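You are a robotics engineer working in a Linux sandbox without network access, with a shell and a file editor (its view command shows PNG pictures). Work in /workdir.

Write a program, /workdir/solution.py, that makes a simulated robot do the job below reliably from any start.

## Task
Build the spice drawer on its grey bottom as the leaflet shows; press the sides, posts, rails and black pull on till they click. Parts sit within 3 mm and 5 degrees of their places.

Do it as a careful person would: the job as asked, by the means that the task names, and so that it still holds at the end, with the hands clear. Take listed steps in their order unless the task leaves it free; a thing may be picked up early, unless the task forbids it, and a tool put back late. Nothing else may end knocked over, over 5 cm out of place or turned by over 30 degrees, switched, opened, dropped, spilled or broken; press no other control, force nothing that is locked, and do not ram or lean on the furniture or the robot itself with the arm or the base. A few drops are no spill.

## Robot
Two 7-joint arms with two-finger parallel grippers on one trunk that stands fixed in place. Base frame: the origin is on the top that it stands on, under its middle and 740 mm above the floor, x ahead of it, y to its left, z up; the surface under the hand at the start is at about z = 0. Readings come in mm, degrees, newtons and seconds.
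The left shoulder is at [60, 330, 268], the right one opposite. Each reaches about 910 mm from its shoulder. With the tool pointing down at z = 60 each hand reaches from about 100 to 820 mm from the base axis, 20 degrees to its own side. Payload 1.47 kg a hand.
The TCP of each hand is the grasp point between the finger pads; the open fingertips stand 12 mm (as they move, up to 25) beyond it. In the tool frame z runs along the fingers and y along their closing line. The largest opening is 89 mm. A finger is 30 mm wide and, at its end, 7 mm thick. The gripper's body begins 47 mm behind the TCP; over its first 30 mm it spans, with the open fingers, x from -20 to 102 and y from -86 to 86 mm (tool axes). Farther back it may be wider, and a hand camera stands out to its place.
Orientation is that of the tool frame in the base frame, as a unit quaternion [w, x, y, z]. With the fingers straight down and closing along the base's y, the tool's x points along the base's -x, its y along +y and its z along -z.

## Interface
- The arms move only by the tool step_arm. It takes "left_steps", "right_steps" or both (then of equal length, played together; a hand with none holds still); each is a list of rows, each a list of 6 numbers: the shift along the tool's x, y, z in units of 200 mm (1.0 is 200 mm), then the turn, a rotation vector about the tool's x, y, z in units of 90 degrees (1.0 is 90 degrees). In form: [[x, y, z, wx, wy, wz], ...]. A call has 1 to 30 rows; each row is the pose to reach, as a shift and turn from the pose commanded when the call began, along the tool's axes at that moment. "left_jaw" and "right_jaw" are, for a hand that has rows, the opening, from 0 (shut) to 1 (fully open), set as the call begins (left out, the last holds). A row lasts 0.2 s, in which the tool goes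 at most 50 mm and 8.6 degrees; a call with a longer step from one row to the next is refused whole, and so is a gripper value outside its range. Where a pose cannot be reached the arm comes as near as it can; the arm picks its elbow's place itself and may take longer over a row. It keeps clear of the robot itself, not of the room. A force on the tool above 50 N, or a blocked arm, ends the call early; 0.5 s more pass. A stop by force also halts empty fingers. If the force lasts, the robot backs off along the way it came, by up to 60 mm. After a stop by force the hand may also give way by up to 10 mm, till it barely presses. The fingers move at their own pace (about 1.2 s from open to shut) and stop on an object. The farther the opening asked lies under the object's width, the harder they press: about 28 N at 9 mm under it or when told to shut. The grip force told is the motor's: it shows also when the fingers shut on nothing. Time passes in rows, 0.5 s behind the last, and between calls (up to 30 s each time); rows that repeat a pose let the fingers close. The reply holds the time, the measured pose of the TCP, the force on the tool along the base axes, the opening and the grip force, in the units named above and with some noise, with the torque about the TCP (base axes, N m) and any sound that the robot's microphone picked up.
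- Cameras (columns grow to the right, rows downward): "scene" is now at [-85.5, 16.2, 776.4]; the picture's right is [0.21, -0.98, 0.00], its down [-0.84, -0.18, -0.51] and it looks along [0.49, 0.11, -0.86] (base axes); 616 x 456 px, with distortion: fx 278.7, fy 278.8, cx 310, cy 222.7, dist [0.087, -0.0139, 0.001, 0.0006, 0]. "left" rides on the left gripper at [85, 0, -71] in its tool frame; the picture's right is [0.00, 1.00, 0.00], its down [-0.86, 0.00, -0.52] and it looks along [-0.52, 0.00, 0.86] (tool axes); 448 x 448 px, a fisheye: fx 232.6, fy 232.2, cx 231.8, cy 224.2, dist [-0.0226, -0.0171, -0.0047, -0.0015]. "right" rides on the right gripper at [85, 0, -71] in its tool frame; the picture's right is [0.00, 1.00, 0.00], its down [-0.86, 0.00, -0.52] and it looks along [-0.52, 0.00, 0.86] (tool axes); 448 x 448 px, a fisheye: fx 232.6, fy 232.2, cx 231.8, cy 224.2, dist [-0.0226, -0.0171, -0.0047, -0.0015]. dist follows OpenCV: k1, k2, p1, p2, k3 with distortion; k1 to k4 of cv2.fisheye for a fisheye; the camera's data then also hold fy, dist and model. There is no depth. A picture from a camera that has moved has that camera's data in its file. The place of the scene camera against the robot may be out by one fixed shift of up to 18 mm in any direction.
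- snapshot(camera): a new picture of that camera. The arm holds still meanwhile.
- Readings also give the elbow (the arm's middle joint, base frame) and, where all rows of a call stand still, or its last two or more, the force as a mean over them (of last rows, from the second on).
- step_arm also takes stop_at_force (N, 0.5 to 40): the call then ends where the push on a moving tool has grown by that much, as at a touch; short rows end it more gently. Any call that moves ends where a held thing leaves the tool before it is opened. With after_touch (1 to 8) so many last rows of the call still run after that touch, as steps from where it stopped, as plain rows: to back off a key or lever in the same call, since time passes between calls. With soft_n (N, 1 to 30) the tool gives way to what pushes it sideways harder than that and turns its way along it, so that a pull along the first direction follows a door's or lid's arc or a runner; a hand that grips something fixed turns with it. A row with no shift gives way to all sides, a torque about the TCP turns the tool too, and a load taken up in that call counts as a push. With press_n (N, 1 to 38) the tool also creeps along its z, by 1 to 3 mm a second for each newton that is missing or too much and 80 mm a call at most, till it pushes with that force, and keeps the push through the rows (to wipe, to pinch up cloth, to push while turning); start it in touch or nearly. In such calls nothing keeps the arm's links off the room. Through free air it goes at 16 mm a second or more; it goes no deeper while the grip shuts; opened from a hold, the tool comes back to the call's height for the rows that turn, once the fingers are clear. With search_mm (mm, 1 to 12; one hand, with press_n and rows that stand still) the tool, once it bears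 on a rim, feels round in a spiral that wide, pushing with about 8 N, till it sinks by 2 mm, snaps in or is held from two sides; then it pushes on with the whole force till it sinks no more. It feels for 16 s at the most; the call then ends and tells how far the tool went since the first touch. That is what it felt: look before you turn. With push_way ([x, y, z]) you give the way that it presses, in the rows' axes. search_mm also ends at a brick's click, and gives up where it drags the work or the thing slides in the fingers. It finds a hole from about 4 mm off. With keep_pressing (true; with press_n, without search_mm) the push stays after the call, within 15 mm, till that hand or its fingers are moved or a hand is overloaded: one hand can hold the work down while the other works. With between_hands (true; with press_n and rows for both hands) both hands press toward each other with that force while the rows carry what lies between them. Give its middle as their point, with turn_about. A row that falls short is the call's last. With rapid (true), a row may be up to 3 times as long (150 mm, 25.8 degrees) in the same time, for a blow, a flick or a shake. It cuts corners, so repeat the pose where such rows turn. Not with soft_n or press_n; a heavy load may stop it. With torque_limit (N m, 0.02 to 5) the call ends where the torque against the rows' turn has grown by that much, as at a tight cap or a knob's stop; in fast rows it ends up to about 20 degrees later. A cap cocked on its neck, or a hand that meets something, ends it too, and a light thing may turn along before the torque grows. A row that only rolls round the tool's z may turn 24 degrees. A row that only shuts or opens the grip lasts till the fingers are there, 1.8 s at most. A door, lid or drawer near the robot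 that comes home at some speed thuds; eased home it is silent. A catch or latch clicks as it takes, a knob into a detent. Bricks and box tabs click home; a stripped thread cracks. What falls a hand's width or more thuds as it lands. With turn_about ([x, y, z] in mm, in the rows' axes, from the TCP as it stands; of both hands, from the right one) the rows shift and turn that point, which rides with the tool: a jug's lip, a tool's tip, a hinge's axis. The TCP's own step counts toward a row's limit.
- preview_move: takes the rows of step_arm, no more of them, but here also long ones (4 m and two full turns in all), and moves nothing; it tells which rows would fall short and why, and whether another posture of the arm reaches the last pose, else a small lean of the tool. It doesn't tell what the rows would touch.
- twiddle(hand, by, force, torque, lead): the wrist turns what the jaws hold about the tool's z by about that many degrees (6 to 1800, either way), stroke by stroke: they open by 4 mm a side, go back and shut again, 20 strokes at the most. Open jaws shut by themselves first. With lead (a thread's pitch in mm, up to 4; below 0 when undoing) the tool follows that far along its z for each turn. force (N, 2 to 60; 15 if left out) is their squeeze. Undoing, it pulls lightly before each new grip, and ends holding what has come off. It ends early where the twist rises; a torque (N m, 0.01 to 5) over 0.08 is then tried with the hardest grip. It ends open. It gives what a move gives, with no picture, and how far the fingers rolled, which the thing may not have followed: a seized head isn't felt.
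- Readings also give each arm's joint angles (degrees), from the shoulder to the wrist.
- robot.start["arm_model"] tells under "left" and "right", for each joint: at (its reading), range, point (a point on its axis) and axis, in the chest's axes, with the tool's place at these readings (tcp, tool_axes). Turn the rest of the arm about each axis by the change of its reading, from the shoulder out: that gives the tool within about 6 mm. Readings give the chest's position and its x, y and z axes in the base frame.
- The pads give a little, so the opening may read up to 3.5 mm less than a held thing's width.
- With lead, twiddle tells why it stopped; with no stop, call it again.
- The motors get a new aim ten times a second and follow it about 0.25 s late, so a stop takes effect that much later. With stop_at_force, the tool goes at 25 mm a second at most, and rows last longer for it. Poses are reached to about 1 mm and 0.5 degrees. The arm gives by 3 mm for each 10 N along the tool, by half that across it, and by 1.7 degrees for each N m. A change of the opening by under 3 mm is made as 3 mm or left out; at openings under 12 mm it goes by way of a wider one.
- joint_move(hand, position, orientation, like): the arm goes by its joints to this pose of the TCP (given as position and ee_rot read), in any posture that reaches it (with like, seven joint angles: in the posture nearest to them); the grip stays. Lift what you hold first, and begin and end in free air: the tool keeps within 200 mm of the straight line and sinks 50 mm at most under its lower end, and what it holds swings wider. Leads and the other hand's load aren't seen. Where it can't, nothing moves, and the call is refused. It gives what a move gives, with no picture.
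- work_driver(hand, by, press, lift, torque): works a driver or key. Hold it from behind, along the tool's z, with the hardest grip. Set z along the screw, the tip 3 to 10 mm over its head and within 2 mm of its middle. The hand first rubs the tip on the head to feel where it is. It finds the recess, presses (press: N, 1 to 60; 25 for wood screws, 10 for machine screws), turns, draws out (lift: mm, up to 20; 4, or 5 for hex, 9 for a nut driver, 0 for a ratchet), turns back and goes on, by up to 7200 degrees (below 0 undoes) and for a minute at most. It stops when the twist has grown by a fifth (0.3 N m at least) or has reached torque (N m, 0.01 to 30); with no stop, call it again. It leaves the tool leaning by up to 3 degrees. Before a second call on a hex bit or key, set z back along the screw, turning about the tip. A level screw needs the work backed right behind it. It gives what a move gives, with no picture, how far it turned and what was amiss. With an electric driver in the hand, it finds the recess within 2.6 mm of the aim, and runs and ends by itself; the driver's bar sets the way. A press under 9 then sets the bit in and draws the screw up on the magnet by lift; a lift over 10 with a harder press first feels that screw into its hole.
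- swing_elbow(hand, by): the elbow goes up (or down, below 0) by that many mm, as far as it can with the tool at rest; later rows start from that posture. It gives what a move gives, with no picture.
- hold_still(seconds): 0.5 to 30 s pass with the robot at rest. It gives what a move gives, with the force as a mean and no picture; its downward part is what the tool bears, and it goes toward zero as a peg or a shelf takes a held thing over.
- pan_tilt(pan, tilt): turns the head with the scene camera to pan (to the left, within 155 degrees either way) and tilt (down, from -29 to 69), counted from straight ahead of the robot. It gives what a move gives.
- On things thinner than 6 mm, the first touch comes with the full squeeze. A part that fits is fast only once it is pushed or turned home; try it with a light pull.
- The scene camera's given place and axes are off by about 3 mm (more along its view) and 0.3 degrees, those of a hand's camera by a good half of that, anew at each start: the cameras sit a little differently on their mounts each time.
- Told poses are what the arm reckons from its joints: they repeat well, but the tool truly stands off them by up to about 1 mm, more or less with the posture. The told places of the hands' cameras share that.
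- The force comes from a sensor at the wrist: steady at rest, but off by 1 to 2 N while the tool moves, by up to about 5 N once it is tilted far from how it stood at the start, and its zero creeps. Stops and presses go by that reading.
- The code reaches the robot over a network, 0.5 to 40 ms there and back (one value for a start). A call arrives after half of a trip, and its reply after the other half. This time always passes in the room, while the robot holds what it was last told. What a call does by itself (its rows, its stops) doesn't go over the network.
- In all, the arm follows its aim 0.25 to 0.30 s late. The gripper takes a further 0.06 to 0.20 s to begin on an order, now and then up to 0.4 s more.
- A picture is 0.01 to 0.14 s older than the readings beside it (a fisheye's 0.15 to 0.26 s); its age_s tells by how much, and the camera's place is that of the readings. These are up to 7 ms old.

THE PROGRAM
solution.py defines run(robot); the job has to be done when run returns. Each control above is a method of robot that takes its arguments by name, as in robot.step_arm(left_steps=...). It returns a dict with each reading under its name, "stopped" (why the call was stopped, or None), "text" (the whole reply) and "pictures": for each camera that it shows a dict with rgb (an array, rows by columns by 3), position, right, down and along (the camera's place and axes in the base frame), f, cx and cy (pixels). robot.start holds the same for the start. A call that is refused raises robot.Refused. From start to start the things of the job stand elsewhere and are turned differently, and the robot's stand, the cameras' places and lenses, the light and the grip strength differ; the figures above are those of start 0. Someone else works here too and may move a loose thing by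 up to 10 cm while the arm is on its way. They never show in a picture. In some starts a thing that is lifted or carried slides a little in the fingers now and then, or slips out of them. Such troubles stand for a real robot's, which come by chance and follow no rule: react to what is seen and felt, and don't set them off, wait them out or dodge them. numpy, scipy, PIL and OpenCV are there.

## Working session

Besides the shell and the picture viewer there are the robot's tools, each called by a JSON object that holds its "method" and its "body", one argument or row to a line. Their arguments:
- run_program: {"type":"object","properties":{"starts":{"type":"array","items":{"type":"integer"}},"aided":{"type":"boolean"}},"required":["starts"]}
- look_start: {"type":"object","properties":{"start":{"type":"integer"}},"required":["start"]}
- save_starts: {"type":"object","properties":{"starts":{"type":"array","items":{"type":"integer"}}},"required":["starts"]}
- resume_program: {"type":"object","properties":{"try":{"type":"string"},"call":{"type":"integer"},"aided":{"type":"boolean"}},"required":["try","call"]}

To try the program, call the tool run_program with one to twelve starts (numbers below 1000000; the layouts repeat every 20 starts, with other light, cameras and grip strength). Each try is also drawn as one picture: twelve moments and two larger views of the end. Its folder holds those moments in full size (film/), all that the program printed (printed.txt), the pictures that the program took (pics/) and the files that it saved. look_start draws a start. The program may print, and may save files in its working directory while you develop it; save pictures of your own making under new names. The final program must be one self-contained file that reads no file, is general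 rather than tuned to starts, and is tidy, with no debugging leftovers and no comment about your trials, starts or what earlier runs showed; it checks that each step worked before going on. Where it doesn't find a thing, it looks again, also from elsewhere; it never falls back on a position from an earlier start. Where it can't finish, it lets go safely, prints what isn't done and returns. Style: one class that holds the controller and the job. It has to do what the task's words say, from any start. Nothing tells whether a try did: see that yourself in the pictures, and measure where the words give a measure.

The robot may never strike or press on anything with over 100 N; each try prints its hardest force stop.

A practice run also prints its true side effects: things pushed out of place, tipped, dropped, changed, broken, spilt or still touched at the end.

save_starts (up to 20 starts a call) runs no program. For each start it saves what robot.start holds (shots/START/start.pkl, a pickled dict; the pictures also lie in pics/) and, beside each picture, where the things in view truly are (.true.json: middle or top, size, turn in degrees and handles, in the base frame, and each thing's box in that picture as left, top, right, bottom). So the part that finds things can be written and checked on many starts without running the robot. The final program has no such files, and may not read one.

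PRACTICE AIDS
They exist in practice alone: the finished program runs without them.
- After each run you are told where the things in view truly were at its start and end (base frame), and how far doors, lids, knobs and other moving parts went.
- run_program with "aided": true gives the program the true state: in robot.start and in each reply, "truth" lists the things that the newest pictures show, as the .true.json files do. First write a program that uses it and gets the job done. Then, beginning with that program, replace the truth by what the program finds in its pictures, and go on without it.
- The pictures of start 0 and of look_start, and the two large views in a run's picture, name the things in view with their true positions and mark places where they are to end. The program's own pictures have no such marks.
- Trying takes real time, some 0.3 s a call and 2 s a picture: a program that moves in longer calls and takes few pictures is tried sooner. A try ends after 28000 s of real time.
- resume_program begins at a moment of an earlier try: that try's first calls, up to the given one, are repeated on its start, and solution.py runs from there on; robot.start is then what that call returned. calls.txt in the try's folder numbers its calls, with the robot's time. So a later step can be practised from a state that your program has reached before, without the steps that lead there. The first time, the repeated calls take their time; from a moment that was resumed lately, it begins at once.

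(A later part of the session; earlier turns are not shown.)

```bash
cd /workdir; sed -n 960,1430p dev/sol.py
```

```text
                return pose(*(self.tool(hand) - seat @ part.grip)[:2, 3]) @ seat
        return None

    def sound(self, part, rim):
        """Lowers the part step by step to just over a rim. If it has slid down in the pads, it touches early."""
        hand, T = part.hand, rim @ part.grip
        self.go(hand, raised(T, 21))
        self.go(hand, hold=1)
        self.settle(hand)
        self.tare(hand)
        for height in np.linspace(18, 3, 7):
            self.go(hand, raised(T, height))
            force = self.load(hand)[2]
            if force > 0.9:
                slid = self.tool(hand)[2, 3] - T[2, 3] + 0.2 * force
                part.grip = raised(part.grip, slid)
                self.go(hand, raised(T, slid + 4), hold=1)
                break
        self.settle(hand)
        self.tare(hand)

    def insert(self, part, seat, first):
        """Brings the part down to just over its seat; returns the seat as it was felt, or None if it does not go.

        A part that is deep in its slots and lands a little early has slid in the pads.
        """
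        self.sound(part, seat @ pose(-3 * ENDS[first], 2.5 * (part.shape is FRONT), part.gates[0].height))
        if part.clicks:
            return self.peck(part, seat, part.gates[0])
        for gate, below in zip(part.gates, [g.height for g in part.gates[1:]] + [0]):
            seat = self.feel_through(part, seat, gate, first) if self.holding(part) else None
            if seat is None:
                return None
            if not self.go(part.hand, raised(seat @ part.grip, below + 2.5), step=5, stop_at_force=7):
                early = (self.tool(part.hand) - seat @ part.grip)[2, 3]
                if early > 12:
                    return None
                part.grip = raised(part.grip, early)
        return seat

    def press(self, hand, T, limit, reach=16, slant=SLANTS[0], listen=False):
        """Presses down at T, harder and harder; returns the height over T that the tool got to, and ends pressing lightly.

        It stops at the force limit, at the reach, when the grip slips, or, if it listens, at a snap.
        The arm gives outward as it presses, so it is aimed inward by as much.
        """
        inward = SHOULDER[hand] - T[:2, 3]
        inward = inward * 0.19 / norm(inward) + slant / 6.7
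        trim, force, depth, since = np.zeros(2), 0.0, -0.5, len(self.heard)
        while force < limit - 1 and (depth < reach or force > 3) and depth < reach + limit / 1.9 + 4:
            more = min(4 + force, 7, limit - force)
            depth += more / 1.9
            if not self.go(hand, pose(*inward * (force + more * min(1, 0.3 + force / 3)) + trim, -depth) @ T, step=1.9):
                break
            load = self.load(hand)
            slipping = force > 12 and load[2] < force + 0.2 * more - 0.5
            trim, force = trim + 0.08 * (load[:2] + slant * load[2]), max(load[2], 0.0)
            if slipping or listen and self.heard[since:][-1:] == ['snap']:
                break
        height = self.tool(hand)[2, 3]
        if force > 5:
            self.go(hand, pose(*inward * 4 + trim / 2) @ at_height(T, height - 2), step=4)
        return height - T[2, 3]

    def reseat(self, part):
        """Grips a side whose pegs have jumped onto the rims of their holes, between two dividers, and rubs them in again."""
        hand = part.hand
        part.home, part.grasp = raised(part.place, 6), (28, 4)
        part.grip = self.choose_grip(part)
        self.travel(hand, raised(part.home @ part.grip, 27), part.width + 16)
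        if self.grip(part):
            for rub in RINGS:
                T = part.place @ pose(*rub, 6) @ part.grip
                self.go(hand, raised(T, 1), hold=1)
                if self.press(hand, T, 10, reach=5) < -3.5:
                    break
            self.let_go(part, part.place)

    def push_home(self, part, force):
        """Presses a part on with the shut fingertips, which take more force than the grip does; tells whether it snapped.

        For as long as it springs open again, it is pressed at other spots and slants.
        """
        hand, since = part.hand, len(self.heard)
        lean = pose(*-part.grip[:3, 3]) @ part.grip
        tips = pose(z=FINGERTIPS + 15 * abs(lean[2, 0]) + 5) @ lean
        covered = any(p.done and p.shape is RAIL and part.name in p.guides for p in self.parts)
        spots = [x for x in part.clicks if x > 120 or not covered]
        for x, slant in itertools.islice(zip(itertools.cycle(spots), itertools.cycle(SLANTS)), 8):
            T = part.place @ pose(x, 7 if part.shape is PULL else 0) @ tips
            near, latest = norm((self.aim[hand] - T)[:2, 3]) < 10, len(self.heard)
            self.travel(hand, raised(T, 4), 0, height=0 if near else BOTTOM_TOP + 135)
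            self.tare(hand)
            height = self.press(hand, T, force, slant=slant, listen=True)
            self.go(hand, raised(T, 6), hold=2)
            if height > -1 and part.done and 'bottom' in part.guides:
                self.reseat(part)
                break
            if self.heard[latest:][-1:] != ['pop'] or part.shape is RAIL or part.shape is PULL:
                break
        return 'snap' in self.heard[since:]

    def fasten(self):
        """Presses on again whatever has sprung open as the work went on; tells whether all joints are closed.

        The sides spring open most easily and are tried first. Each round presses harder and takes in more parts.
        """
        fastened = [part for part in self.parts if part.done and part.clicks]
        railed = [part.hand for part in fastened if part.shape is RAIL]
        sides = [part for part in fastened if 'bottom' in part.guides]
        posts = [part for part in fastened if part.shape is POST and part.hand not in railed]
        tops = [part for part in fastened if part.shape is RAIL or part.shape is PULL]
        rounds = (sides, 14), (posts, 18), (sides, 20), (tops, 45), (sides, 14), (posts, 35), (sides, 32), (sides, 20)
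        for parts, force in rounds:
            for part in parts:
                if self.joints() < len(fastened):
                    self.push_home(part, force)
        return self.joints() >= len(fastened)

    def check(self, part):
        """Looks whether the part sits where it belongs."""
        for rise, yaw in ((75, 8), (110, -10)):
            self.travel(part.hand, turned(raised(self.seat(part) @ part.grip, rise), yaw), part.width + 14, height=0)
            view = self.look(part.hand)
            seat = self.see_drawer(view, part)
            if seat is not None:
                f = fit(view, part.shape.strokes, seat, (2, 2, 0, 0, 0, 0), (1.5, 1.5, 1, 0, 0.5, 0.4), self.solids(part.hand))
                if f.score > 0.5 and norm(f.pose[:3, 3] - seat[:3, 3]) < 3:
                    return True
        return False

    def put_back(self, part):
        """Stands the held part in its rack again and lets go. A rail rests more safely across the dividers' empty racks."""
        hand, rim = part.hand, min(12, part.gates[0].height)
        if part.shape is RAIL:
            part.home = self.drawer[hand] @ RAIL_REST[hand]
        self.travel(hand, raised(part.home @ part.grip, rim + 50), height=self.safe_height(part) + 25)
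        self.sound(part, part.home @ pose(0, 3.5, rim))
        self.peck(part, part.home, Gate(rim))
        self.go(hand, raised(part.home @ part.grip, -4), step=3, stop_at_force=6)
        self.let_go(part, part.home)

    def let_go(self, part, place):
        self.set_jaw(part.hand, part.width + 14)
        self.held, part.place = None, place
        self.go(part.hand, raised(self.aim[part.hand], 40))

    def bring_in(self, part, first):
        """Takes the held part to its seat, presses it down and lets go; tells whether it got there."""
        hand = part.hand
        for first, height in ((first, self.safe_height(part)), (1 - first, 0)):
            seen = self.present(part, height) if self.holding(part) else None
            if seen is None:
                return False
            seat = self.insert(part, seen, first)
            if seat is not None:
                self.go(hand, raised(seat @ part.grip, 1.5))
                self.press(hand, raised(seat @ part.grip, 0.5), 18 if part.clicks else 5, listen='bottom' in part.guides)
                self.let_go(part, seat)
                return True
            jammed = self.reply['stopped']
            self.go(hand, at_height(self.aim[hand], (seen @ part.grip)[2, 3] + part.gates[0].height + 24), step=8)
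            if jammed:
                break
        return False

    # Getting back a part that has slipped out

    def gripping(self, hand):
        return self.reply[f'{hand}_width'] > 2 and self.reply[f'{hand}_finger_force'] > 5

    def orbit(self, hand, spot):
        """Views from four sides of what lies under a spot; the hand stays over the kit and clear of the shoulders."""
        drawer = self.drawer[hand]
        xy = moved(drawer, moved(inv(drawer), spot).clip((-180, -450, 0), (90, 450, 999)))[:2]
        for shoulder in SHOULDER.values():
            xy = shoulder + (xy - shoulder) * max(1, 240 / norm(xy - shoulder))
        self.travel(hand, pose(*xy, spot[2]) @ DOWN, 0)
        T, views = self.aim[hand], []
        for yaw in (105, 35, -35, -105):
            if self.go(hand, T @ pose(yaw=yaw), hold=2):
                views.append(self.look(hand))
        self.go(hand, T)
        return views

    def hunt(self, part, last, heading, tried):
        """Looks about for a part, and again from close by wherever it seems to lie; returns its pose and the relief.

        A find has to show more clearly the farther it is from where the part was last held and the more often
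        its place has been tried in vain, and less so as the hunt goes on.
        """
        hand, form, drawer = part.hand, part.shape, self.drawer[part.hand]
        self.rise(hand, 200)
        solids = [(drawer, KIT), (np.eye(4), TRUNK)] + self.solids(hand, part)
        relief, views, spots, finds = survey(solids, drawer), [], [], []
        beyond_rack, outward = part.home[:2, 3] + (60, 60 * SIGN[hand]), last + (0, 160 * SIGN[hand])
        for xy in (last, beyond_rack, drawer[:2, 3], last - (110, 0), last + (130, 0), outward):
            spots.append(np.r_[xy, 200])
            for closer in range(4):
                for view in self.orbit(hand, spots[-1]):
                    mark_edges(view, solids, [(drawer, LEAFLET), (np.eye(4), TRUNK)])
                    views = views[-15:] + [view]
                found = search_near(form, views, relief, search_about(form, views, relief, spots) + [part.home], heading)
                middle = (found.pose @ form.core)[:3, 3]
                if closer and norm(middle[:2] - spots[-1][:2]) < 30:
                    found = search_near(form, views[-4 if form is POST else -8:], relief, [found.pose], heading)
                    doubt = norm(middle[:2] - last) / 3000 + 0.03 * sum(norm(middle - spot) < 35 for spot in tried)
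                    finds.append((found.share - doubt, found.pose))
                    share, place = max(finds, key=lambda find: find[0])
                    if share > 0.47 - 0.035 * len(finds):
                        return place, relief
                    break
                floor = middle[2] - clearance(relief, middle[None], 40)
                spots.append(np.r_[middle[:2], max(100, max(floor, middle[2]) + 2 * form.half[1:].max() + 50)])
        raise RuntimeError(f'the {part.name} is not to be found')

    def drag(self, hand, plan):
        """Drags a part along with the shut fingertips pressed on it."""
        self.travel(hand, raised(plan.pose, 30), 0)
        if not self.go(hand, raised(plan.pose, -8), step=5, stop_at_force=4):
            self.go(hand, raised(self.aim[hand], -4))
            self.go(hand, pose(*plan.shift) @ self.aim[hand], step=5, stop_at_force=20)
        self.go(hand, raised(self.aim[hand], 40))

    def snatch(self, part, grasp):
        """Makes the grasp and lifts the part; tells whether the hand has got it, and nothing else."""
        def got_it(slant):
            return self.gripping(hand) and -7 < self.reply[f'{hand}_width'] - grasp.width < 4 + 25 * slant

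        hand, T, above = part.hand, grasp.pose, raised(grasp.before, 40)
        self.travel(hand, above, grasp.opening)
        self.go(hand, grasp.before, T, step=5, stop_at_force=5)
        short = -(inv(T) @ self.tool(hand))[2, 3]
        part.grip = grasp.grip @ pose(z=-short)
        if short < grasp.depth - 1:
            self.set_jaw(hand, 0)
            if got_it(grasp.slant):
                T = self.aim[hand]
                if self.go(hand, raised(T, 60), step=5, stop_at_force=20) and got_it(grasp.slant / 4):
                    return True
                self.go(hand, T, step=5, stop_at_force=8)
            self.set_jaw(hand, grasp.opening)
        self.go(hand, self.aim[hand] @ pose(z=min(0, short - grasp.depth - 4)), above)
        return False

    def hang(self, part, station, lean):
        """Holds the part on end at the station, for the other hand to take from above; tells whether that has got it."""
        hand, other, form = part.hand, OTHER[part.hand], part.shape
        self.travel(hand, pose(380, 60 * SIGN[hand], 330) @ DOWN, height=330)
        if not self.gripping(hand):
            return False
        self.swing(hand, station @ pose(pitch=-lean), STATION_POSTURE)
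        core = self.tool(hand) @ inv(part.grip) @ form.core
        top = core[:3, 3] + core[:3, 0] * np.sign(core[2, 0]) * form.half[0]
        yaw = 0 if form is POST else (SIGN[hand] * math.degrees(math.atan2(core[1, 2], core[0, 2])) + 45) % 180 - 45
        fingers = moved(self.tool(hand), np.array([-18, 0, FINGERTIPS]))
        T = pose(*top[:2], max(top[2] + 3, fingers[2] + FINGERTIPS), yaw=SIGN[hand] * yaw) @ DOWN
        self.set_jaw(other, part.width + 40)
        self.unwind(other, raised(T, 50))
        if self.go(other, T, step=5, stop_at_force=6):
            self.set_jaw(other, 0)
        if not self.gripping(other):
            self.set_jaw(other, part.width + 40)
            self.go(other, raised(T, 50))
            self.unwind(other, self.parking(other))
            return False
        part.grip = inv(self.tool(hand) @ inv(part.grip)) @ self.tool(other)
        self.set_jaw(hand, FULL_OPENING)
        self.go(hand, self.aim[hand] @ pose(z=-90), station @ pose(-20, 0, -110))
        return self.gripping(other)

    def take_over(self, part, station):
        """Looks at the hanging part from all sides, has it turned top first and takes it in the usual grip."""
        hand, other, form = part.hand, OTHER[part.hand], part.shape
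        hung = pose(*station[:3, 3] + (0, 0, form.half[0])) @ DOWN
        views = []
        self.go(other, turned(hung, 45 * SIGN[hand]))
        for yaw in (-70, 15, 100, 185):
            self.go(other, turned(hung, yaw * SIGN[hand]), hold=2)
            view, (tool, fingers) = self.look(hand), self.fingers(other)
            view.eye, view.fingers = inv(tool) @ view.eye, (inv(tool) @ view.tool, view.fingers[1])
            mark_edges(view, [(np.eye(4), fingers)])
            views.append(view)
        guess = inv(part.grip)
        found = search_near(form, views, None, [guess] * 3, guess[:3, 0], (5, 3, 1.5, 1))
        if found.share < 0.4 or not self.gripping(other):
            return False
        part.grip = self.choose_grip(part) @ pose(yaw=180 * (found.pose[2, 0] < 0))
        T = station @ inv(pinched(form, found.pose) @ part.grip)
        self.go(other, turned(hung, 45 * SIGN[hand]))
        self.go(other, T, hold=2)
        self.go(hand, station @ pose(z=-45), jaws={hand: part.width + 24})
        if self.go(hand, station, step=5, stop_at_force=6):
            self.set_jaw(hand, 0)
        if not self.holding(part):
            self.set_jaw(hand, FULL_OPENING)
            self.go(hand, self.aim[hand] @ pose(z=-45), station @ pose(-20, 0, -110))
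            return False
        self.set_jaw(other, part.width + 24)
        self.go(other, T @ pose(z=-50))
        self.unwind(other, self.parking(other))
        return True

    def rerack(self, part, lean):
        """Stands a part that is held anyhow in its rack, by way of the other hand.

        That hand keeps a post, which hangs upright in it, and stands it in a hole that both hands reach.
        The front needs no second hand if it is held by its top edge, where it would be too heavy to hold out sideways.
        """
        hand, other = part.hand, OTHER[part.hand]
        station = pose(380, 0, 300, pitch=90, yaw=-90 * SIGN[hand])
        if part.shape is FRONT and part.grip[2, 2] < -0.9:
            self.rise(hand, 300)
        elif not self.hang(part, station, lean):
            return False
        elif part.shape is POST:
            self.unwind(hand, self.parking(hand))
            part.hand, part.home = other, self.drawer[other] @ SPARE_HOLE
            part.grip = pose(z=norm((inv(POST.core) @ part.grip)[:3, 3]) - POST.half[0]) @ DOWN
        elif any(self.gripping(other) and self.take_over(part, station) for _ in range(3)):
            self.unwind(hand, pose(380, 60 * SIGN[hand], 330) @ DOWN)
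        else:
            return False
        self.unwind(part.hand, at_height(part.home @ part.grip, 300))
        self.held = part
        try:
            self.put_back(part)
            self.rise(part.hand, 250)
            self.unwind(part.hand, pose(*part.home[:2, 3], 250) @ DOWN)
        finally:
            part.hand = hand
        return True

    def lay_down(self, hand):
        """Lowers what the hand holds onto the racks that both hands reach and lets go."""
        drawer = self.drawer[hand]
        T = drawer @ pose(0, -math.copysign(260, drawer[1, 3]), 290) @ DOWN
        self.park(OTHER[hand])
        self.rise(hand, 280)
        self.unwind(hand, T)
        self.go(hand, at_height(T, 30), step=5, stop_at_force=4)
        self.set_jaw(hand, self.reply[f'{hand}_width'] + 25)
        self.go(hand, T)

    def fetch(self, part, place, relief, missed, askew):
        """One try at bringing a part from that place to its rack; tells whether it got there.

        If it lies too close to other things to be gripped well, it is only dragged into the open.
        If it is merely askew in its rack, it is lifted and set down again.
        """
        grasp = plan_grasp(part, place, relief, missed)
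        if grasp.cost + 5 * len(missed) > 20:
            detour = plan_drag(part, place, relief)
            if detour.cost + 5 < grasp.cost:
                self.drag(part.hand, detour)
                return False
        missed.append(grasp.pose)
        if grasp.cost > 50 or not self.snatch(part, grasp):
            return False
        if not askew or part.grip[2, 2] > -0.9:
            return self.rerack(part, grasp.lean)
        self.held = part
        self.put_back(part)
        return True

    def retrieve(self, part, suspect):
        """Looks for a part and works at it till it stands in its rack; tells if it is on its seat instead.

        One that is nearly in its rack is taken to be the right way round, unless it is suspect.
        """
        hand, form, missed, tried = part.hand, part.shape, [], []
        heading = (self.tool(hand) @ inv(part.grip))[:3, 0]
        for _ in range(12):
            self.held, last = None, self.tool(hand)[:2, 3]
            for holder in filter(self.gripping, SIGN):
                self.lay_down(holder)
                last = self.tool(holder)[:2, 3]
            place, relief = self.hunt(part, last, heading, tried)
            heading, middle = place[:3, 0], (place @ form.core)[:3, 3]
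            standing = form is POST and abs(place[2, 2]) > 0.95
            if standing:
                place = pose(*middle + (0, 0, POST.half[0]))
            to_seat, to_rack = (min((figures(inv(goal) @ T) for T in lookalikes(form, place)), key=lambda q: norm(q[3:]))
                                for goal in (self.seat(part), part.home))
            if np.all(np.abs(to_seat) < (3, 3, 3, 6, 2, 2)):
                part.place = self.seat(part)
                return True
            if standing or not suspect and np.all(np.abs(to_rack) < (25, 3, 3, 8, 1.5, 2)):
                part.home = part.place = place if standing else part.home @ pose(to_rack[0])
                return False
            askew = not suspect and form is not RAIL and np.all(np.abs(to_rack) < (30, 12, 18, 20, 12, 12))
            if askew:
                place = part.home @ pose(*to_rack)
            tried.append(middle)
            with contextlib.suppress(RuntimeError, self.robot.Refused):
                if self.fetch(part, place, relief, missed, askew):
                    suspect, tried = False, []
                    if form is POST:
                        return False
        raise RuntimeError(f'the {part.name} cannot be picked up')

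    # The job

    def confirm(self, part, since):
        """Tells whether a part that was let go on its seat is in, and presses it home if it has yet to snap."""
        if part.clicks:
            return 'snap' in self.heard[since:] or any(self.push_home(part, 45) for _ in range(2))
        return self.check(part)

    def fit_part(self, part):
        """Gets one part in. After each try that fails, the part is gripped afresh from its rack.

        One that keeps coming back is suspected of being the wrong way round.
        """
        returns = 0
        for attempt in range(7):
            since = len(self.heard)
            if self.pick(part) and self.bring_in(part, 1 - attempt % 2) and self.confirm(part, since):
                break
            racked = self.held is part and self.holding(part)
            if racked:
                self.put_back(part)
                returns += 1
            seated = not (racked and part.shape is POST) and self.retrieve(part, suspect=racked and returns % 3 == 2)
            if seated and (not part.clicks or self.confirm(part, since)):
                break
            self.fasten()
        else:
            raise RuntimeError(f'the {part.name} does not go in')
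        part.done = True

    def build(self):
        for hand in SIGN:
            self.unwind(hand, self.parking(hand))
        self.find_bottom()
        for hand in ('right', 'left'):
            self.calibrate(hand)
        for part in self.parts:
            part.home = part.place = self.drawer[part.hand] @ part.rack
        for part in self.parts:
            self.fit_part(part)
            if part.name in ('right side', 'post 4', 'pull'):
                self.fasten()
        if self.joints() < sum(bool(part.clicks) for part in self.parts):
            raise RuntimeError('a joint does not stay closed')

    def give_up(self, trouble):
        """Says what is not done, and lets go of a held part: into its rack if it can, else onto the kit."""
        missing = ', '.join(part.name for part in self.parts if not part.done)
        print(f'The drawer is not finished: {trouble}. Parts that are not in: {missing or "none"}.')
        with contextlib.suppress(RuntimeError, self.robot.Refused):
            if self.held and self.holding(self.held):
                self.put_back(self.held)
        for hand in filter(self.gripping, SIGN):
            with contextlib.suppress(RuntimeError, self.robot.Refused):
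                self.lay_down(hand)

    def run(self):
        try:
            self.build()
            print('The drawer is built.')
        except (RuntimeError, self.robot.Refused) as trouble:
            self.give_up(trouble)
        self.play({hand: self.way_home(hand) for hand in SIGN})


def run(robot):
    DrawerBuilder(robot).run()
```

```bash
cd /workdir; cat dev/rec.py; echo ------; cat dev/x7.py; echo ------; cat dev/x9.py; echo -----; cat dev/x10.py; echo -----; cat dev/replay.py; echo ----; cat dev/rl.sh; cat dev/ov.sh; cat dev/lg.sh
```

```text
# ---- development only
import pickle, sys, time, warnings
warnings.filterwarnings('ignore', 'Gimbal')
np.set_printoptions(precision=2, suppress=True, linewidth=170)
_LOG = open('dev.txt', 'w')
def say(*a): print(*a, file=_LOG, flush=True)
class Rec:
    def __init__(s, r): s.r = r; s.start = r.start; s.Refused = r.Refused; s.f = open('rec.pkl', 'wb'); pickle.dump(r.start, s.f); s.n = 0; s.truth = None
    def __getattr__(s, name):
        def call(**kw):
            out = getattr(s.r, name)(**kw); s.n += 1
            pickle.dump((name, kw, out), s.f); s.f.flush()
            if out.get('truth'): s.truth = out['truth']
            if out.get('heard'): say('      heard', out['heard'], out.get('time_s'))
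            if out.get('stopped'): say('      STOP', out['stopped'])
            if 'out of reach' in out.get('text', ''): say('      SHORT', [l for l in out['text'].split('\n') if 'out of reach' in l])
            return out
        return call
_fit = fit
def fit(view, strokes, T, span, slack, solids):
    f = _fit(view, strokes, T, span, slack, solids)
    who = sys._getframe(1).f_code.co_name
    if who not in ('<listcomp>', 'attempt', 'find_bottom', 'calibrate'): say('   fit', who, figures(inv(T) @ f.pose), '%.2f' % f.score, len(getattr(f, 'hits', ())))
    return f
_near = search_near
def search_near(form, views, relief, guesses, *a):
    f = _near(form, views, relief, guesses, *a); b, part = NOW; C = f.pose @ form.core
    if relief: say('  R   found', figures(inv(b.drawer[part.hand]) @ C).round(), 'share %.2f' % f.share, b.true(part, C[:3, 3]))
    else: say('  R   in hand', figures(inv(guesses[0] @ form.core) @ C).round(1), 'share %.2f' % f.share)
    return f
class Dev(DrawerBuilder):
    def go(s, hand, *a, **k):
        ok = super().go(hand, *a, **k)
        fr = sys._getframe(1); who = fr.f_code.co_name; l = fr.f_locals
        if who == 'press' and 'height' not in l: say('     #%d press' % s.robot.n, (s.tool(hand) - l['T'])[:3, 3].round(1), s.load(hand)[:3].round(1))
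        if who == 'sound' and l.get('height') == 3: say('     #%d insert' % s.robot.n, 'err', figures(s.held.grip @ inv(s.aim[hand]) @ s.tool(hand) @ inv(s.held.grip)), s.load(hand)[:3].round(1))
        return ok
    def feel(s, part, seat, gate, ends):
        o = super().feel(part, seat, gate, ends)
        M = inv(seat) @ s.tool(part.hand) @ inv(part.grip)
        e = moved(M, np.array([[-gate.half, 0, gate.edge], [gate.half, 0, gate.edge]])) - [[-gate.half, 0, gate.edge + gate.height], [gate.half, 0, gate.edge + gate.height]]
        f = lambda a: ' '.join('%4.1f' % v for v in a)
        say('     #%d g%g aim' % (s.robot.n, gate.height), f(np.delete(ends.T.ravel(), 1)), '| is', f(np.delete(e.T.ravel(), 1)), '| F', f(np.r_[o[:, 0].sum(), o.T.ravel()[2:]]))
        return o
    def fit_part(s, part):
        say(part.name, s.reply['time_s'], '#%d' % s.robot.n)
        super().fit_part(part)
        if STOP_AFTER == part.name: raise RuntimeError('dev stop')
    def true(s, part, near):
        key = next(v for k, v in {'post': 'post', 'side': 'side', 'back': 'back', 'front': 'front', 'oak': 'oak div', 'walnut': 'walnut', 'rail': 'gallery', 'pull': 'pull'}.items() if k in part.name)
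        ts = [t for t in s.robot.truth or [] if key in t['name']]
        t = min(ts, key=lambda t: norm(t['centre'] - near)) if ts else None
        return t and 'err %s tilt %s' % ((near - t['centre']).round(1), t['tilt'])
    def pick(s, part):
        ok = super().pick(part)
        if ok and part.name in DROPS and s.holding(part):
            DROPS.remove(part.name); u = DICE.uniform; hand = part.hand
            if u() < FAR:
                T = at_height(s.aim[hand], s.safe_height(part)); s.go(hand, T)
                L = line(T, at_height(s.seat(part) @ part.grip, T[2, 3]), 10); T = L[int(u() * len(L))]
            else:
                T = raised(s.aim[hand], u(10, 110)); s.go(hand, T); k = (T[2, 3] - (part.home @ part.grip)[2, 3]) / 120
                T = pose(u(-15, 15) * k, u(-15, 15) * k) @ T @ pose(roll=u(-20, 20) * k, pitch=u(-6, 6) * k, yaw=u(-10, 10) * k)
            s.go(hand, T); s.set_jaw(hand, FULL_OPENING); say('  R DROPPED', part.name, '#%d' % s.robot.n, figures(inv(part.home @ part.grip) @ T).round())
        return ok
    def orbit(s, hand, spot):
        r = super().orbit(hand, spot); say('  R orbit #%d' % s.robot.n, moved(inv(s.drawer[hand]), spot).round()); return r
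    def hunt(s, part, *a):
        global NOW
        NOW = s, part; return super().hunt(part, *a)
    def snatch(s, part, g):
        say('  R grasp #%d cost %.1f w %.0f open %.0f depth %.0f lean %.0f tilt %.0f' % (s.robot.n, g.cost, g.width, g.opening, g.depth, g.lean, np.degrees(np.arccos(-g.pose[2, 2]))))
        r = super().snatch(part, g); say('  R snatch', r, s.reply[part.hand + '_width'], 'short %.1f' % -(inv(g.grip) @ part.grip)[2, 3]); return r
    def hang(s, part, *a):
        r = super().hang(part, *a); say('  R hang', r, '#%d' % s.robot.n, s.reply[OTHER[part.hand] + '_width']); return r
    def take_over(s, part, *a):
        r = super().take_over(part, *a); say('  R take_over', r, '#%d' % s.robot.n, s.reply[part.hand + '_width'], 'reversed' * bool(part.grip[0, 0] < 0)); return r
    def fetch(s, *a):
        try: return super().fetch(*a)
        except Exception as e: say('  R EXC', repr(e)); raise
    def lay_down(s, hand):
        say('  R lay_down', '#%d' % s.robot.n); super().lay_down(hand)
    def drag(s, hand, p):
        say('  R drag #%d' % s.robot.n, p.shift.round(), 'cost %.1f tilt %.0f' % (p.cost, np.degrees(np.arccos(-p.pose[2, 2])))); super().drag(hand, p)
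    def retrieve(s, part, suspect=False):
        t = s.reply['time_s']; say('  R retrieve', part.name, '#%d' % s.robot.n); r = super().retrieve(part, suspect); say('  R retrieved', r, '%.0f s' % (s.reply['time_s'] - t)); return r
    def solve_mount(s, hand):
        r = super().solve_mount(hand); say('   mount', hand, figures(s.mount[hand]), ); return r
    def insert(s, part, seat, first=0):
        r = super().insert(part, seat, first); say('   felt', None if r is None else figures(inv(seat) @ r), 'grip', figures(part.grip @ DOWN)); return r
    def sound(s, part, rim):
        z = part.grip[2, 3]; super().sound(part, rim)
        if part.grip[2, 3] != z: say('   SLID by touch %.1f #%d' % (part.grip[2, 3] - z, s.robot.n))
    def holding(s, part):
        ok = super().holding(part)
        if not ok and s.held is part and sys._getframe(1).f_code.co_name != 'grip':
            say('   NOT HOLDING in', sys._getframe(1).f_code.co_name, s.reply[part.hand + '_width'])
        return ok
    def see_drawer(s, view, part):
        if s.robot.truth and s.held:
            N = view.tool @ inv(part.grip)
            t = min(s.robot.truth, key=lambda t: norm(np.array(t['centre']) - N[:3, 3] + (0, 0, 20)))
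            say('   TRUE', t['name'], moved(inv(N), np.array(t['centre'], float)).round(1), 'tilt', t.get('tilt'))
        return super().see_drawer(view, part)
    def fasten(s):
        say('FASTEN', s.joints(), s.reply['time_s'], '#%d' % s.robot.n); r = super().fasten(); say('   fastened', r, s.joints()); return r
    def check(s, part):
        r = super().check(part)
        if not r: say('   CHECK FAILED')
        return r
    def straighten(s, hand):
        n = s.robot.n; super().straighten(hand)
        if s.robot.n > n: say('   straightened', np.round(s.reply[hand + '_joint angles']))
    def put_back(s, part):
        say('   SET DOWN #%d' % s.robot.n); super().put_back(part)
    def push_home(s, part, *a):
        say('   push_home', part.name, a, 0); return super().push_home(part, *a)
STOP_AFTER = None; DROPS = []; FAR = 0.2; DICE = None
def dice(robot):
    global DICE
    DICE = np.random.default_rng(int(np.asarray(robot.start['pictures']['scene']['rgb']).sum()))
def run(robot):
    Dev(Rec(robot)).run()
def resumed(robot):
    b = Dev(Rec(robot)); d = pickle.load(open('/workdir/dev/state.pkl', 'rb'))
    for p, q in zip(b.parts, d.pop('parts')): p.__dict__.update(q)
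    held = d.pop('held'); b.held = next((p for p in b.parts if p.name == held), None); b.__dict__.update(d)
    return b
------

def run(robot):
    global FAR
    FAR = 0.15
    dice(robot); b = Dev(Rec(robot))
    names = [str(n) for n in DICE.choice([p.name for p in b.parts], 3, replace=False)]
    say('plan', names); DROPS.extend(names)
    b.run()
------

def run(robot):
    dice(robot); b = Dev(Rec(robot))
    b.run()
-----

def run(robot):
    b = Dev(Rec(robot))
    b.mount = {'left': pose(1.82, -2.47, -0.11, -0.12, 0.06, -0.03), 'right': pose(-0.83, 0.25, 1.37, -0.13, 0.25, 0.04)}
    b.drawer = dict.fromkeys(SIGN, pose(323, 170, 31))
    for n, p in enumerate(b.parts):
        p.home = p.place = b.drawer[p.hand] @ p.rack
        if n < 9:
            p.done, p.place = True, b.seat(p); p.grip = b.choose_grip(p)
    say('fasten', b.fasten())
    b.play({hand: b.way_home(hand) for hand in SIGN})
-----
import pickle, sys, numpy as np, importlib.util, os
def load(run):
    f=open(f'/workdir/runs/{run}/rec.pkl','rb'); start=pickle.load(f); calls=[]
    while True:
        try: calls.append(pickle.load(f))
        except EOFError: break
    return start,calls
def module(path):
    src=open(path).read().split('# ---- development only')[0]
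    import types; m=types.ModuleType('m'); exec(src,m.__dict__); return m
class Fake:
    class Refused(Exception): pass
    def __init__(s,run): s.start,s.calls=load(run); s.n=0; s.hook=None
    def __getattr__(s,name):
        def call(**kw):
            nm,k,out=s.calls[s.n]; assert nm==name,(nm,name,s.n); s.n+=1
            if s.hook: s.hook(s.n,nm,k,out)
            return out
        return call
----
#!/bin/bash
# recovery log: dev/rl.sh 033_start13[01]   (only the last find of each hunt)
for d in /workdir/runs/$1*; do echo "== $(basename $d)"; grep -E "^ +R |SHORT|CHECK|felt None|SET DOWN|50 N" $d/dev.txt | grep -v "R orbit" | sed -E 's/ +/ /g; s/\[ /[/g; s/ \]/]/g; s/-0\. /0 /g; s/\. / /g; s/\.\]/]/g; s/^ R//; s/; the commanded.*//; s/ grip \[.*//; s/ err / e/; s/share //; s/ cost / c/' | awk '/^ found/ {f=$0; n++; next} {if (n) print f, "(" n ")"; n=0; print} END {if (n) print f, "(" n ")"}' | cut -c1-120 | awk '/^ (snatch|hang|take_over|in hand|retrieved|felt|SET|lay_down|grasp|drag)/ {printf " |%s", $0; next} {printf "\n%s", $0} END {print ""}' | grep -v '^$'; done
#!/bin/bash
# overview of runs: dev/ov.sh 025
for d in /workdir/runs/$1*; do echo "== $(basename $d)"; awk '
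/^[a-zF]/ {name=$1 ($2 ~ /^[0-9]$/ ? $2 : ($3 ~ /^[0-9]$/ ? $3 : "")); if ($1=="left"||$1=="right") name=substr($1,1,1) $2; if ($1=="FASTEN") name="FASTEN" $2; printf " | %s", name}
/heard/ {s=$0; n=gsub(/snap/,"",s); for(i=0;i<n;i++) printf " S"; n=gsub(/pop/,"",s); for(i=0;i<n;i++) printf " P"; if (s ~ /thud/) printf " THUD"}
/SLID/ {printf " slid%s", $4}
/felt None/ {printf " fail"}
/SET DOWN/ {printf " regrip"}
/NOT HOLDING/ {printf " DROP"}
/push_home/ {printf " <%s%s>", substr($2,1,1), substr($3,1,1)}
/fastened/ {printf " =%s", $3}
/STOP/ {printf " stop"}
/SHORT/ {printf " short"}
END {print ""}' $d/dev.txt; done
#!/bin/bash
# dev/lg.sh RUN FROM [TO]
sed -n "/^$2/,/^${3:-zzz}/p" /workdir/runs/$1/dev.txt | sed -E 's/ +/ /g; s/\[ /[/g; s/ \]/]/g; s/-0\. /0 /g; s/ 0\. / 0 /g; s/; the commanded.*//; s/np.float64//g' | cut -c1-170
```

```bash
cd /workdir; ls runs | tail -15; ls -la runs/043_start86; tail -5 runs/043_start86/calls.txt; cat runs/043_start86/printed.txt; tail -20 runs/043_start86/dev.txt
```

```text
040_start55
041_start55
042_start55
043_start78
043_start79
043_start80
043_start81
043_start82
043_start83
043_start84
043_start85
043_start86
043_start87
043_start88
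043_start92
total 36272
drwxr-xr-x   4 agent agent     4096 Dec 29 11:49 .
drwxr-xr-x 151 agent agent     4096 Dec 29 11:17 ..
-rw-r--r--   1 agent agent     8069 Jan  1  1970 calls.txt
-rw-r--r--   1 agent agent    11543 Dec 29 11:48 dev.txt
drwxr-xr-x   2 agent agent     4096 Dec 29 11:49 film
-rw-r--r--   1 agent agent  1466258 Jan  1  1970 film.png
drwxr-xr-x   2 agent agent     4096 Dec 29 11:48 pics
-rw-r--r--   1 agent agent        0 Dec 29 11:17 printed.txt
-rw-r--r--   1 agent agent 35545611 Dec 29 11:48 rec.pkl
-rw-r--r--   1 agent agent    83465 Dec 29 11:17 solution.py
389 607.6 s step_arm
390 607.6 s snapshot
391 609.4 s step_arm
392 609.4 s snapshot
393 611.0 s step_arm
     #352 g56 aim -0.4  0.2 -1.0 -5.5 -5.5 | is -0.4 -0.8 -0.7 -4.7 -5.6 | F -0.2  0.1  0.0 -0.3  0.1
   felt [ 0.   -0.4   0.    0.    0.   -0.31] grip [ 0.48 -0.   -9.8  -0.    0.93 -0.  ]
      heard pop 554.1
     #355 press [-0.3 -0.1 -0.1] [-0.2 -1.4  1.8]
      heard snap 554.8
     #356 press [-0.2 -0.3 -0.5] [-0.2 -2.4  6.6]
   fit see_drawer [-0.43  0.6  -0.15 -0.    0.02 -0.16] 0.82 151
   fit see_drawer [ 0.15  0.03  0.01 -0.    0.    0.02] 0.87 83
   fit check [ 0.6  -0.14 -1.13  0.    0.08  0.07] 0.88 128
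oak divider 1 559.6 #361
   straightened [-31. -30.   0. 136.  -0.  74. -31.]
   fit locate [ 0.55 -0.44  0.03  0.    0.   -0.1 ] 0.91 52
      heard thud 576.6
  R DROPPED oak divider 1 #372 [   2.   19. -146.    0.    0.    0.]
   NOT HOLDING in bring_in 88.7
   NOT HOLDING in fit_part 88.7
  R retrieve oak divider 1 #372
  R orbit #383 [-17. 213. 169.]
  R   found [-17. 190.  -1.  92.  -0.  -0.] share 0.68 err [-0.6  0.5  0.1] tilt 90
  R orbit #393 [-17. 190.  94.]
```

```bash
cd /workdir; for s in 81 83 85; do bash dev/ov.sh 043_start$s; bash dev/rl.sh 043_start$s; cat runs/043_start$s/printed.txt; done
```

```text
== 043_start81
 | plan | lside THUD DROP DROP regrip stop regrip slid7.7 stop regrip | FASTEN0 =0 S | rside THUD DROP DROP regrip stop | FASTEN1 =1 S | FASTEN2 =2 | back P S | front P S P S P S | oak1 | oak2 slid4.4 | oak3 | walnut1 | walnut2 P S P fail P DROP DROP stop regrip stop | FASTEN0 <ls> <rs> <ls> <rs> <ls> <rs> <ls> <rs> <ls> <rs> =0 regrip stop
== 043_start81
 DROPPED left side #30 [-3 -12 -96 11 0 2]
 retrieve left side #30
 found [-20 216 21 -20 0 -0] 0.51 e[0.5 1.7 4.8] tilt 21 (3) | grasp #51 c3.5 w 14 open 35 depth 12 lean 0 tilt 20 | snatch True 13.9 short 0.3 | hang True #63 13.9 | in hand [-1.5 -0.2 -1 0.6 -0.6 0.1] 0.50 | take_over True #80 13.9  | SET DOWN #82
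 found [-10 218 23 -46 1 -0] 0.55 e[0.7 2.6 2.7] tilt 45 (3) | grasp #198 c9.2 w 56 open 77 depth 9 lean 0 tilt 16 | snatch True 55.6 short -0.5 | hang True #210 13.7 | in hand [3.7 1 0.2 4.2 -0.7 -0.4] 0.51 | take_over True #227 13.9  | SET DOWN #229
 found [-6 187 31 0 -3 0] 0.42 e[1.1 0.4 2] tilt 0 (6) | grasp #378 c1.0 w 14 open 36 depth 21 lean 0 tilt 3 | snatch True 13.9 short 0.1 | SET DOWN #382
 found [-18 190 24 0 0 -0] 0.61 e[-0.3 -0.2 5.4] tilt 0 (3) | retrieved False 666 s
 DROPPED right side #460 [2 11 -125 17 0 -6]
 retrieve right side #460
 found [-20 -151 6 -87 -1 8] 0.62 e[-1.2 5.4 0.7] tilt 86 (3) | grasp #481 c1.4 w 56 open 75 depth 14 lean 0 tilt 4 | snatch True 55.9 short -1.1 | hang True #493 13.9 | in hand [0 3.1 0.6 0.4 0 0.1] 0.60 | take_over True #510 13.9  | SET DOWN #512
 found [-18 -190 24 0 0 0] 0.62 e[-0.9 -0.2 5] tilt 0 (3) | retrieved False 186 s | felt None
 retrieve walnut divider 2 #868 | lay_down #868
 found [-28 -259 19 0 0 0] 0.56 e[-0.4 -0.2 -0.4] tilt 0 (3) | grasp #896 c0.6 w 6 open 27 depth 20 lean 0 tilt 0 | snatch True 6.0 short -0.0 | hang True #908 6.0 | in hand [-0.6 0.2 0.3 0.2 0.2 -180] 0.62 | take_over True #925 6.0 reversed | SET DOWN #927
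 found [-21 -272 8 1 0 -0] 0.50 e[-0.1 0.1 1.5] tilt 0 (6) | retrieved False 291 s | SET DOWN #1108
The drawer is not finished: the drawer is not to be made out. Parts that are not in: walnut divider 2, walnut divider 3, post 1, post 2, post 3, post 4, left rail, right rail, pull.
== 043_start83
 | plan | lside S | rside S | FASTEN2 =2 | back P S P S P S P S P P S | front DROP DROP regrip stop | FASTEN1 <ls> stop <rs> S P S =2 P | oak1 slid5.2 | oak2 | oak3 | walnut1 P | walnut2 | walnut3 | post1 THUD DROP DROP stop stop stop stop stop stop regrip | FASTEN0 <ls> S <rs> S =2 P S | post2 S | post3 DROP DROP stop stop stop stop stop stop stop stop stop stop stop stop
== 043_start83
 DROPPED front #129 [-24 86 -104 0 0 -18]
 retrieve front #129
 found [-58 415 10 -104 3 21] 0.67 e[0.2 -2.8 -8.7] tilt 104 (3) | grasp #150 c1.5 w 56 open 77 depth 22 lean 0 tilt 15 | snatch True 55.9 short 1.2 | hang True #162 18.0 | in hand [-0.8 5.5 0.9 -0.1 0 0.4] 0.51 | take_over True #179 18.0  | SET DOWN #181
 found [-15 437 39 0 0 -0] 0.62 e[0.2 8.9 -0.6] tilt 0 (3) | retrieved False 252 s
 STOP stopped in row 2 (left hand): the force on the tool passed its limit at 50 N (the readings are from after the stop
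 DROPPED post 1 #576 [2 -6 -101 8 -5 -6]
 retrieve post 1 #576
 found [55 -366 -9 40 -5 73] 0.48 e[-0.3 0.2 1.8] tilt 90 (3) | drag #597 [-14 33 -0] c13.2 tilt 1
 found [55 -366 -11 53 1 73] 0.49 e[-1.1 -0.2 0.1] tilt 90 (3) | grasp #623 c15.3 w 10 open 28 depth 10 lean 0 tilt 3 | snatch False 28.1 short 11.0
 found [55 -367 -10 -108 1 -106] 0.52 e[-1.4 -0.7 0.6] tilt 90 (3) | drag #647 [-16 8 -0] c10.3 tilt 0
 found [48 -364 -10 39 -2 73] 0.47 e[-0.1 0.2 0.8] tilt 90 (9) | drag #713 [-14 9 0] c10.7 tilt 5
 found [44 -362 -9 -97 1 73] 0.50 e[-0.2 -0.1 1.7] tilt 90 (9) | grasp #779 c13.1 w 10 open 30 depth 7 lean 0 tilt 14 | snatch False 30.0 short 1.6
 found [47 -362 -9 -106 -2 72] 0.44 e[-0.3 0.5 1.6] tilt 90 (12) | drag #865 [-15 -10 0] c8.7 tilt 2
 found [39 -363 -10 -125 -2 82] 0.44 e[-0.7 -1.3 1.1] tilt 90 (18) | grasp #991 c10.9 w 10 open 28 depth 10 lean 0 tilt 1 | snatch True 9.6 short 0.8 | hang True #1003 9.6 | SET DOWN #1005 | retrieved False 1199 s
 DROPPED post 3 #1113 [-7 5 -86 -5 4 -7]
 retrieve post 3 #1113
 found [46 384 -10 -140 -1 -54] 0.51 e[-0.1 1 0.6] tilt 90 (3) | drag #1134 [-3 20 0] c14.6 tilt 1
 found [53 393 -10 149 3 127] 0.54 e[-0.5 0.5 0.8] tilt 90 (3) | drag #1160 [-12 13 0] c16.8 tilt 1
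 found [53 394 -10 -94 0 -52] 0.52 e[-0.1 -0.5 1.1] tilt 90 (3) | drag #1186 [-4 -1 -0] c20.1 tilt 1
 found [54 395 -10 -126 2 -52] 0.55 e[0.5 -0.6 1.2] tilt 90 (6) | drag #1232 [-13 3 -0] c19.2 tilt 0
 found [53 395 -9 -150 0 -53] 0.57 e[0.6 -0.8 1.5] tilt 90 (6) | drag #1278 [-13 10 0] c16.1 tilt 0
 found [52 396 -10 -129 3 126] 0.53 e[0 0.4 0.8] tilt 90 (6) | drag #1324 [-7 6 -0] c13.2 tilt 4
 found [53 395 -10 101 0 125] 0.53 e[0.3 -0.7 1.2] tilt 90 (9) | drag #1390 [-3 0 -0] c14.6 tilt 1
 found [45 389 -10 70 1 -50] 0.51 e[-0.3 -0.3 0.9] tilt 90 (12) | drag #1476 [-15 25 0] c12.3 tilt 1
 found [46 393 -10 43 -1 -47] 0.55 e[0.8 -0.5 1] tilt 90 (15) | grasp #1582 c15.2 w 10 open 21 depth 9 lean 0 tilt 0 | snatch False 20.8 short 16.2
 found [46 394 -10 46 2 -48] 0.56 e[0.2 0.1 0.6] tilt 90 (18) | drag #1706 [2 6 0] c18.3 tilt 1
 found [47 395 -11 -123 1 133] 0.58 e[-0.2 -0.2 0.4] tilt 90 (18) | drag #1832 [-20 38 0] c14.8 tilt 3
 found [51 399 -11 -150 0 158] 0.62 e[-0.2 -0.2 0.5] tilt 90 (15) | drag #1938 [-19 14 0] c14.6 tilt 3
The drawer is not finished: the post 3 cannot be picked up. Parts that are not in: post 3, post 4, left rail, right rail, pull.
== 043_start85
 | plan | lside S | rside S | FASTEN2 =2 | back P S P S | front P S P S P S | oak1 DROP DROP regrip stop | FASTEN2 =2 | oak2 | oak3 | walnut1 | walnut2 P | walnut3 DROP DROP regrip stop | FASTEN1 <ls> <rs> S =2 P | post1 S | post2 S | post3 DROP DROP stop stop stop short
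== 043_start85
 DROPPED oak divider 1 #162 [-9 -4 -70 10 3 2]
 retrieve oak divider 1 #162
 found [-23 245 19 0 -1 -2] 0.50 e[-0.4 -0.4 0.1] tilt 0 (3) | grasp #183 c0.9 w 6 open 26 depth 18 lean 0 tilt 1 | snatch True 5.9 short -0.1 | hang True #195 5.9 | in hand [-0.9 -0.3 -1.5 -1 0.9 0.2] 0.58 | take_over True #212 5.9  | SET DOWN #214
 found [-16 232 9 1 0 -0] 0.48 e[-0.3 -0.8 1.8] tilt 0 (4) | retrieved False 230 s
 DROPPED walnut divider 3 #453 [-9 1 -97 10 -1 -7]
 retrieve walnut divider 3 #453
 found [-24 -307 18 0 0 8] 0.57 e[-0.3 -0.4 -0.8] tilt 0 (3) | grasp #474 c0.6 w 6 open 26 depth 21 lean 0 tilt 0 | snatch True 5.9 short -0.2 | SET DOWN #478
 found [-17 -311 8 0 0 0] 0.51 e[0 -0.3 0.9] tilt 0 (6) | retrieved False 202 s
 DROPPED post 3 #674 [3 6 -55 -4 2 -2]
 retrieve post 3 #674
 found [38 370 -11 0 0 117] 0.38 e[0.6 0 0.5] tilt 90 (14) | drag #775 [4 24 0] c15.8 tilt 17
 found [18 339 -4 41 -8 -170] 0.38 e[-20 -30.2 6.9] tilt 90 (14) | grasp #881 c14.5 w 10 open 15 depth 13 lean 0 tilt 26 | snatch True 12.5 short 0.2 | hang False #893 49.5 | lay_down #893
 found [17 -449 12 -76 11 -171] 0.38 e[-67.7 -324.4 -56.4] tilt 0 (1)
 SHORT ['left hand out of reach, approached as far as the arm can: row 5 (row 5: the arm is stretched; short by 39.0 mm 
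The drawer is not finished: it found no way there; nothing moved. Parts that are not in: post 3, post 4, left rail, right rail, pull.
```

```bash
cd /workdir; for d in runs/*; do [ -f $d/dev.txt ] || continue; awk -v d=$(basename $d) '/^[a-z]/ {name=$1" "$2" "$3; seen=0; inj=0; n++} /DROPPED/ {inj=1} /NOT HOLDING/ { if (!seen && !inj) print d, name, $0; seen=1 }' $d/dev.txt; done | cut -c1-110; echo; for d in runs/*; do [ -f $d/dev.txt ] && grep -q "^pull" $d/dev.txt && echo $d; done | wc -l
```

```text
025_start43 pull 663.1 #601    NOT HOLDING in travel 0.0
025_start48 right side 68.5    NOT HOLDING in travel 0.0
027_start55 oak divider 2    NOT HOLDING in travel 0.0
027_start57 post 4 555.5    NOT HOLDING in travel 0.0
027_start58 right rail 629.6    NOT HOLDING in travel 0.0
034_start142 left side 35.8    NOT HOLDING in travel 0.0
034_start23 walnut divider 2    NOT HOLDING in travel 0.0
034_start43 post 1 434.0    NOT HOLDING in travel 0.0
034_start48 right rail 751.9    NOT HOLDING in travel 0.0
034_start55 front 143.3 #125    NOT HOLDING in travel 0.0
035_start179 right rail 2276.6    NOT HOLDING in travel 0.0
038_start65 walnut divider 3    NOT HOLDING in travel 0.0
038_start65 post 2 814.4    NOT HOLDING in travel 0.0
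039_start68 post 1 411.2    NOT HOLDING in travel 0.0
039_start71 walnut divider 3    NOT HOLDING in travel 0.0
039_start74 right side 69.6    NOT HOLDING in travel 0.0
039_start74 back 591.8 #275    NOT HOLDING in travel 0.0
043_start79 walnut divider 3    NOT HOLDING in travel 0.0
043_start81 walnut divider 2    NOT HOLDING in present 8.8
043_start87 right side 65.3    NOT HOLDING in travel 0.0
043_start88 post 2 1327.0    NOT HOLDING in travel 0.0

68
```

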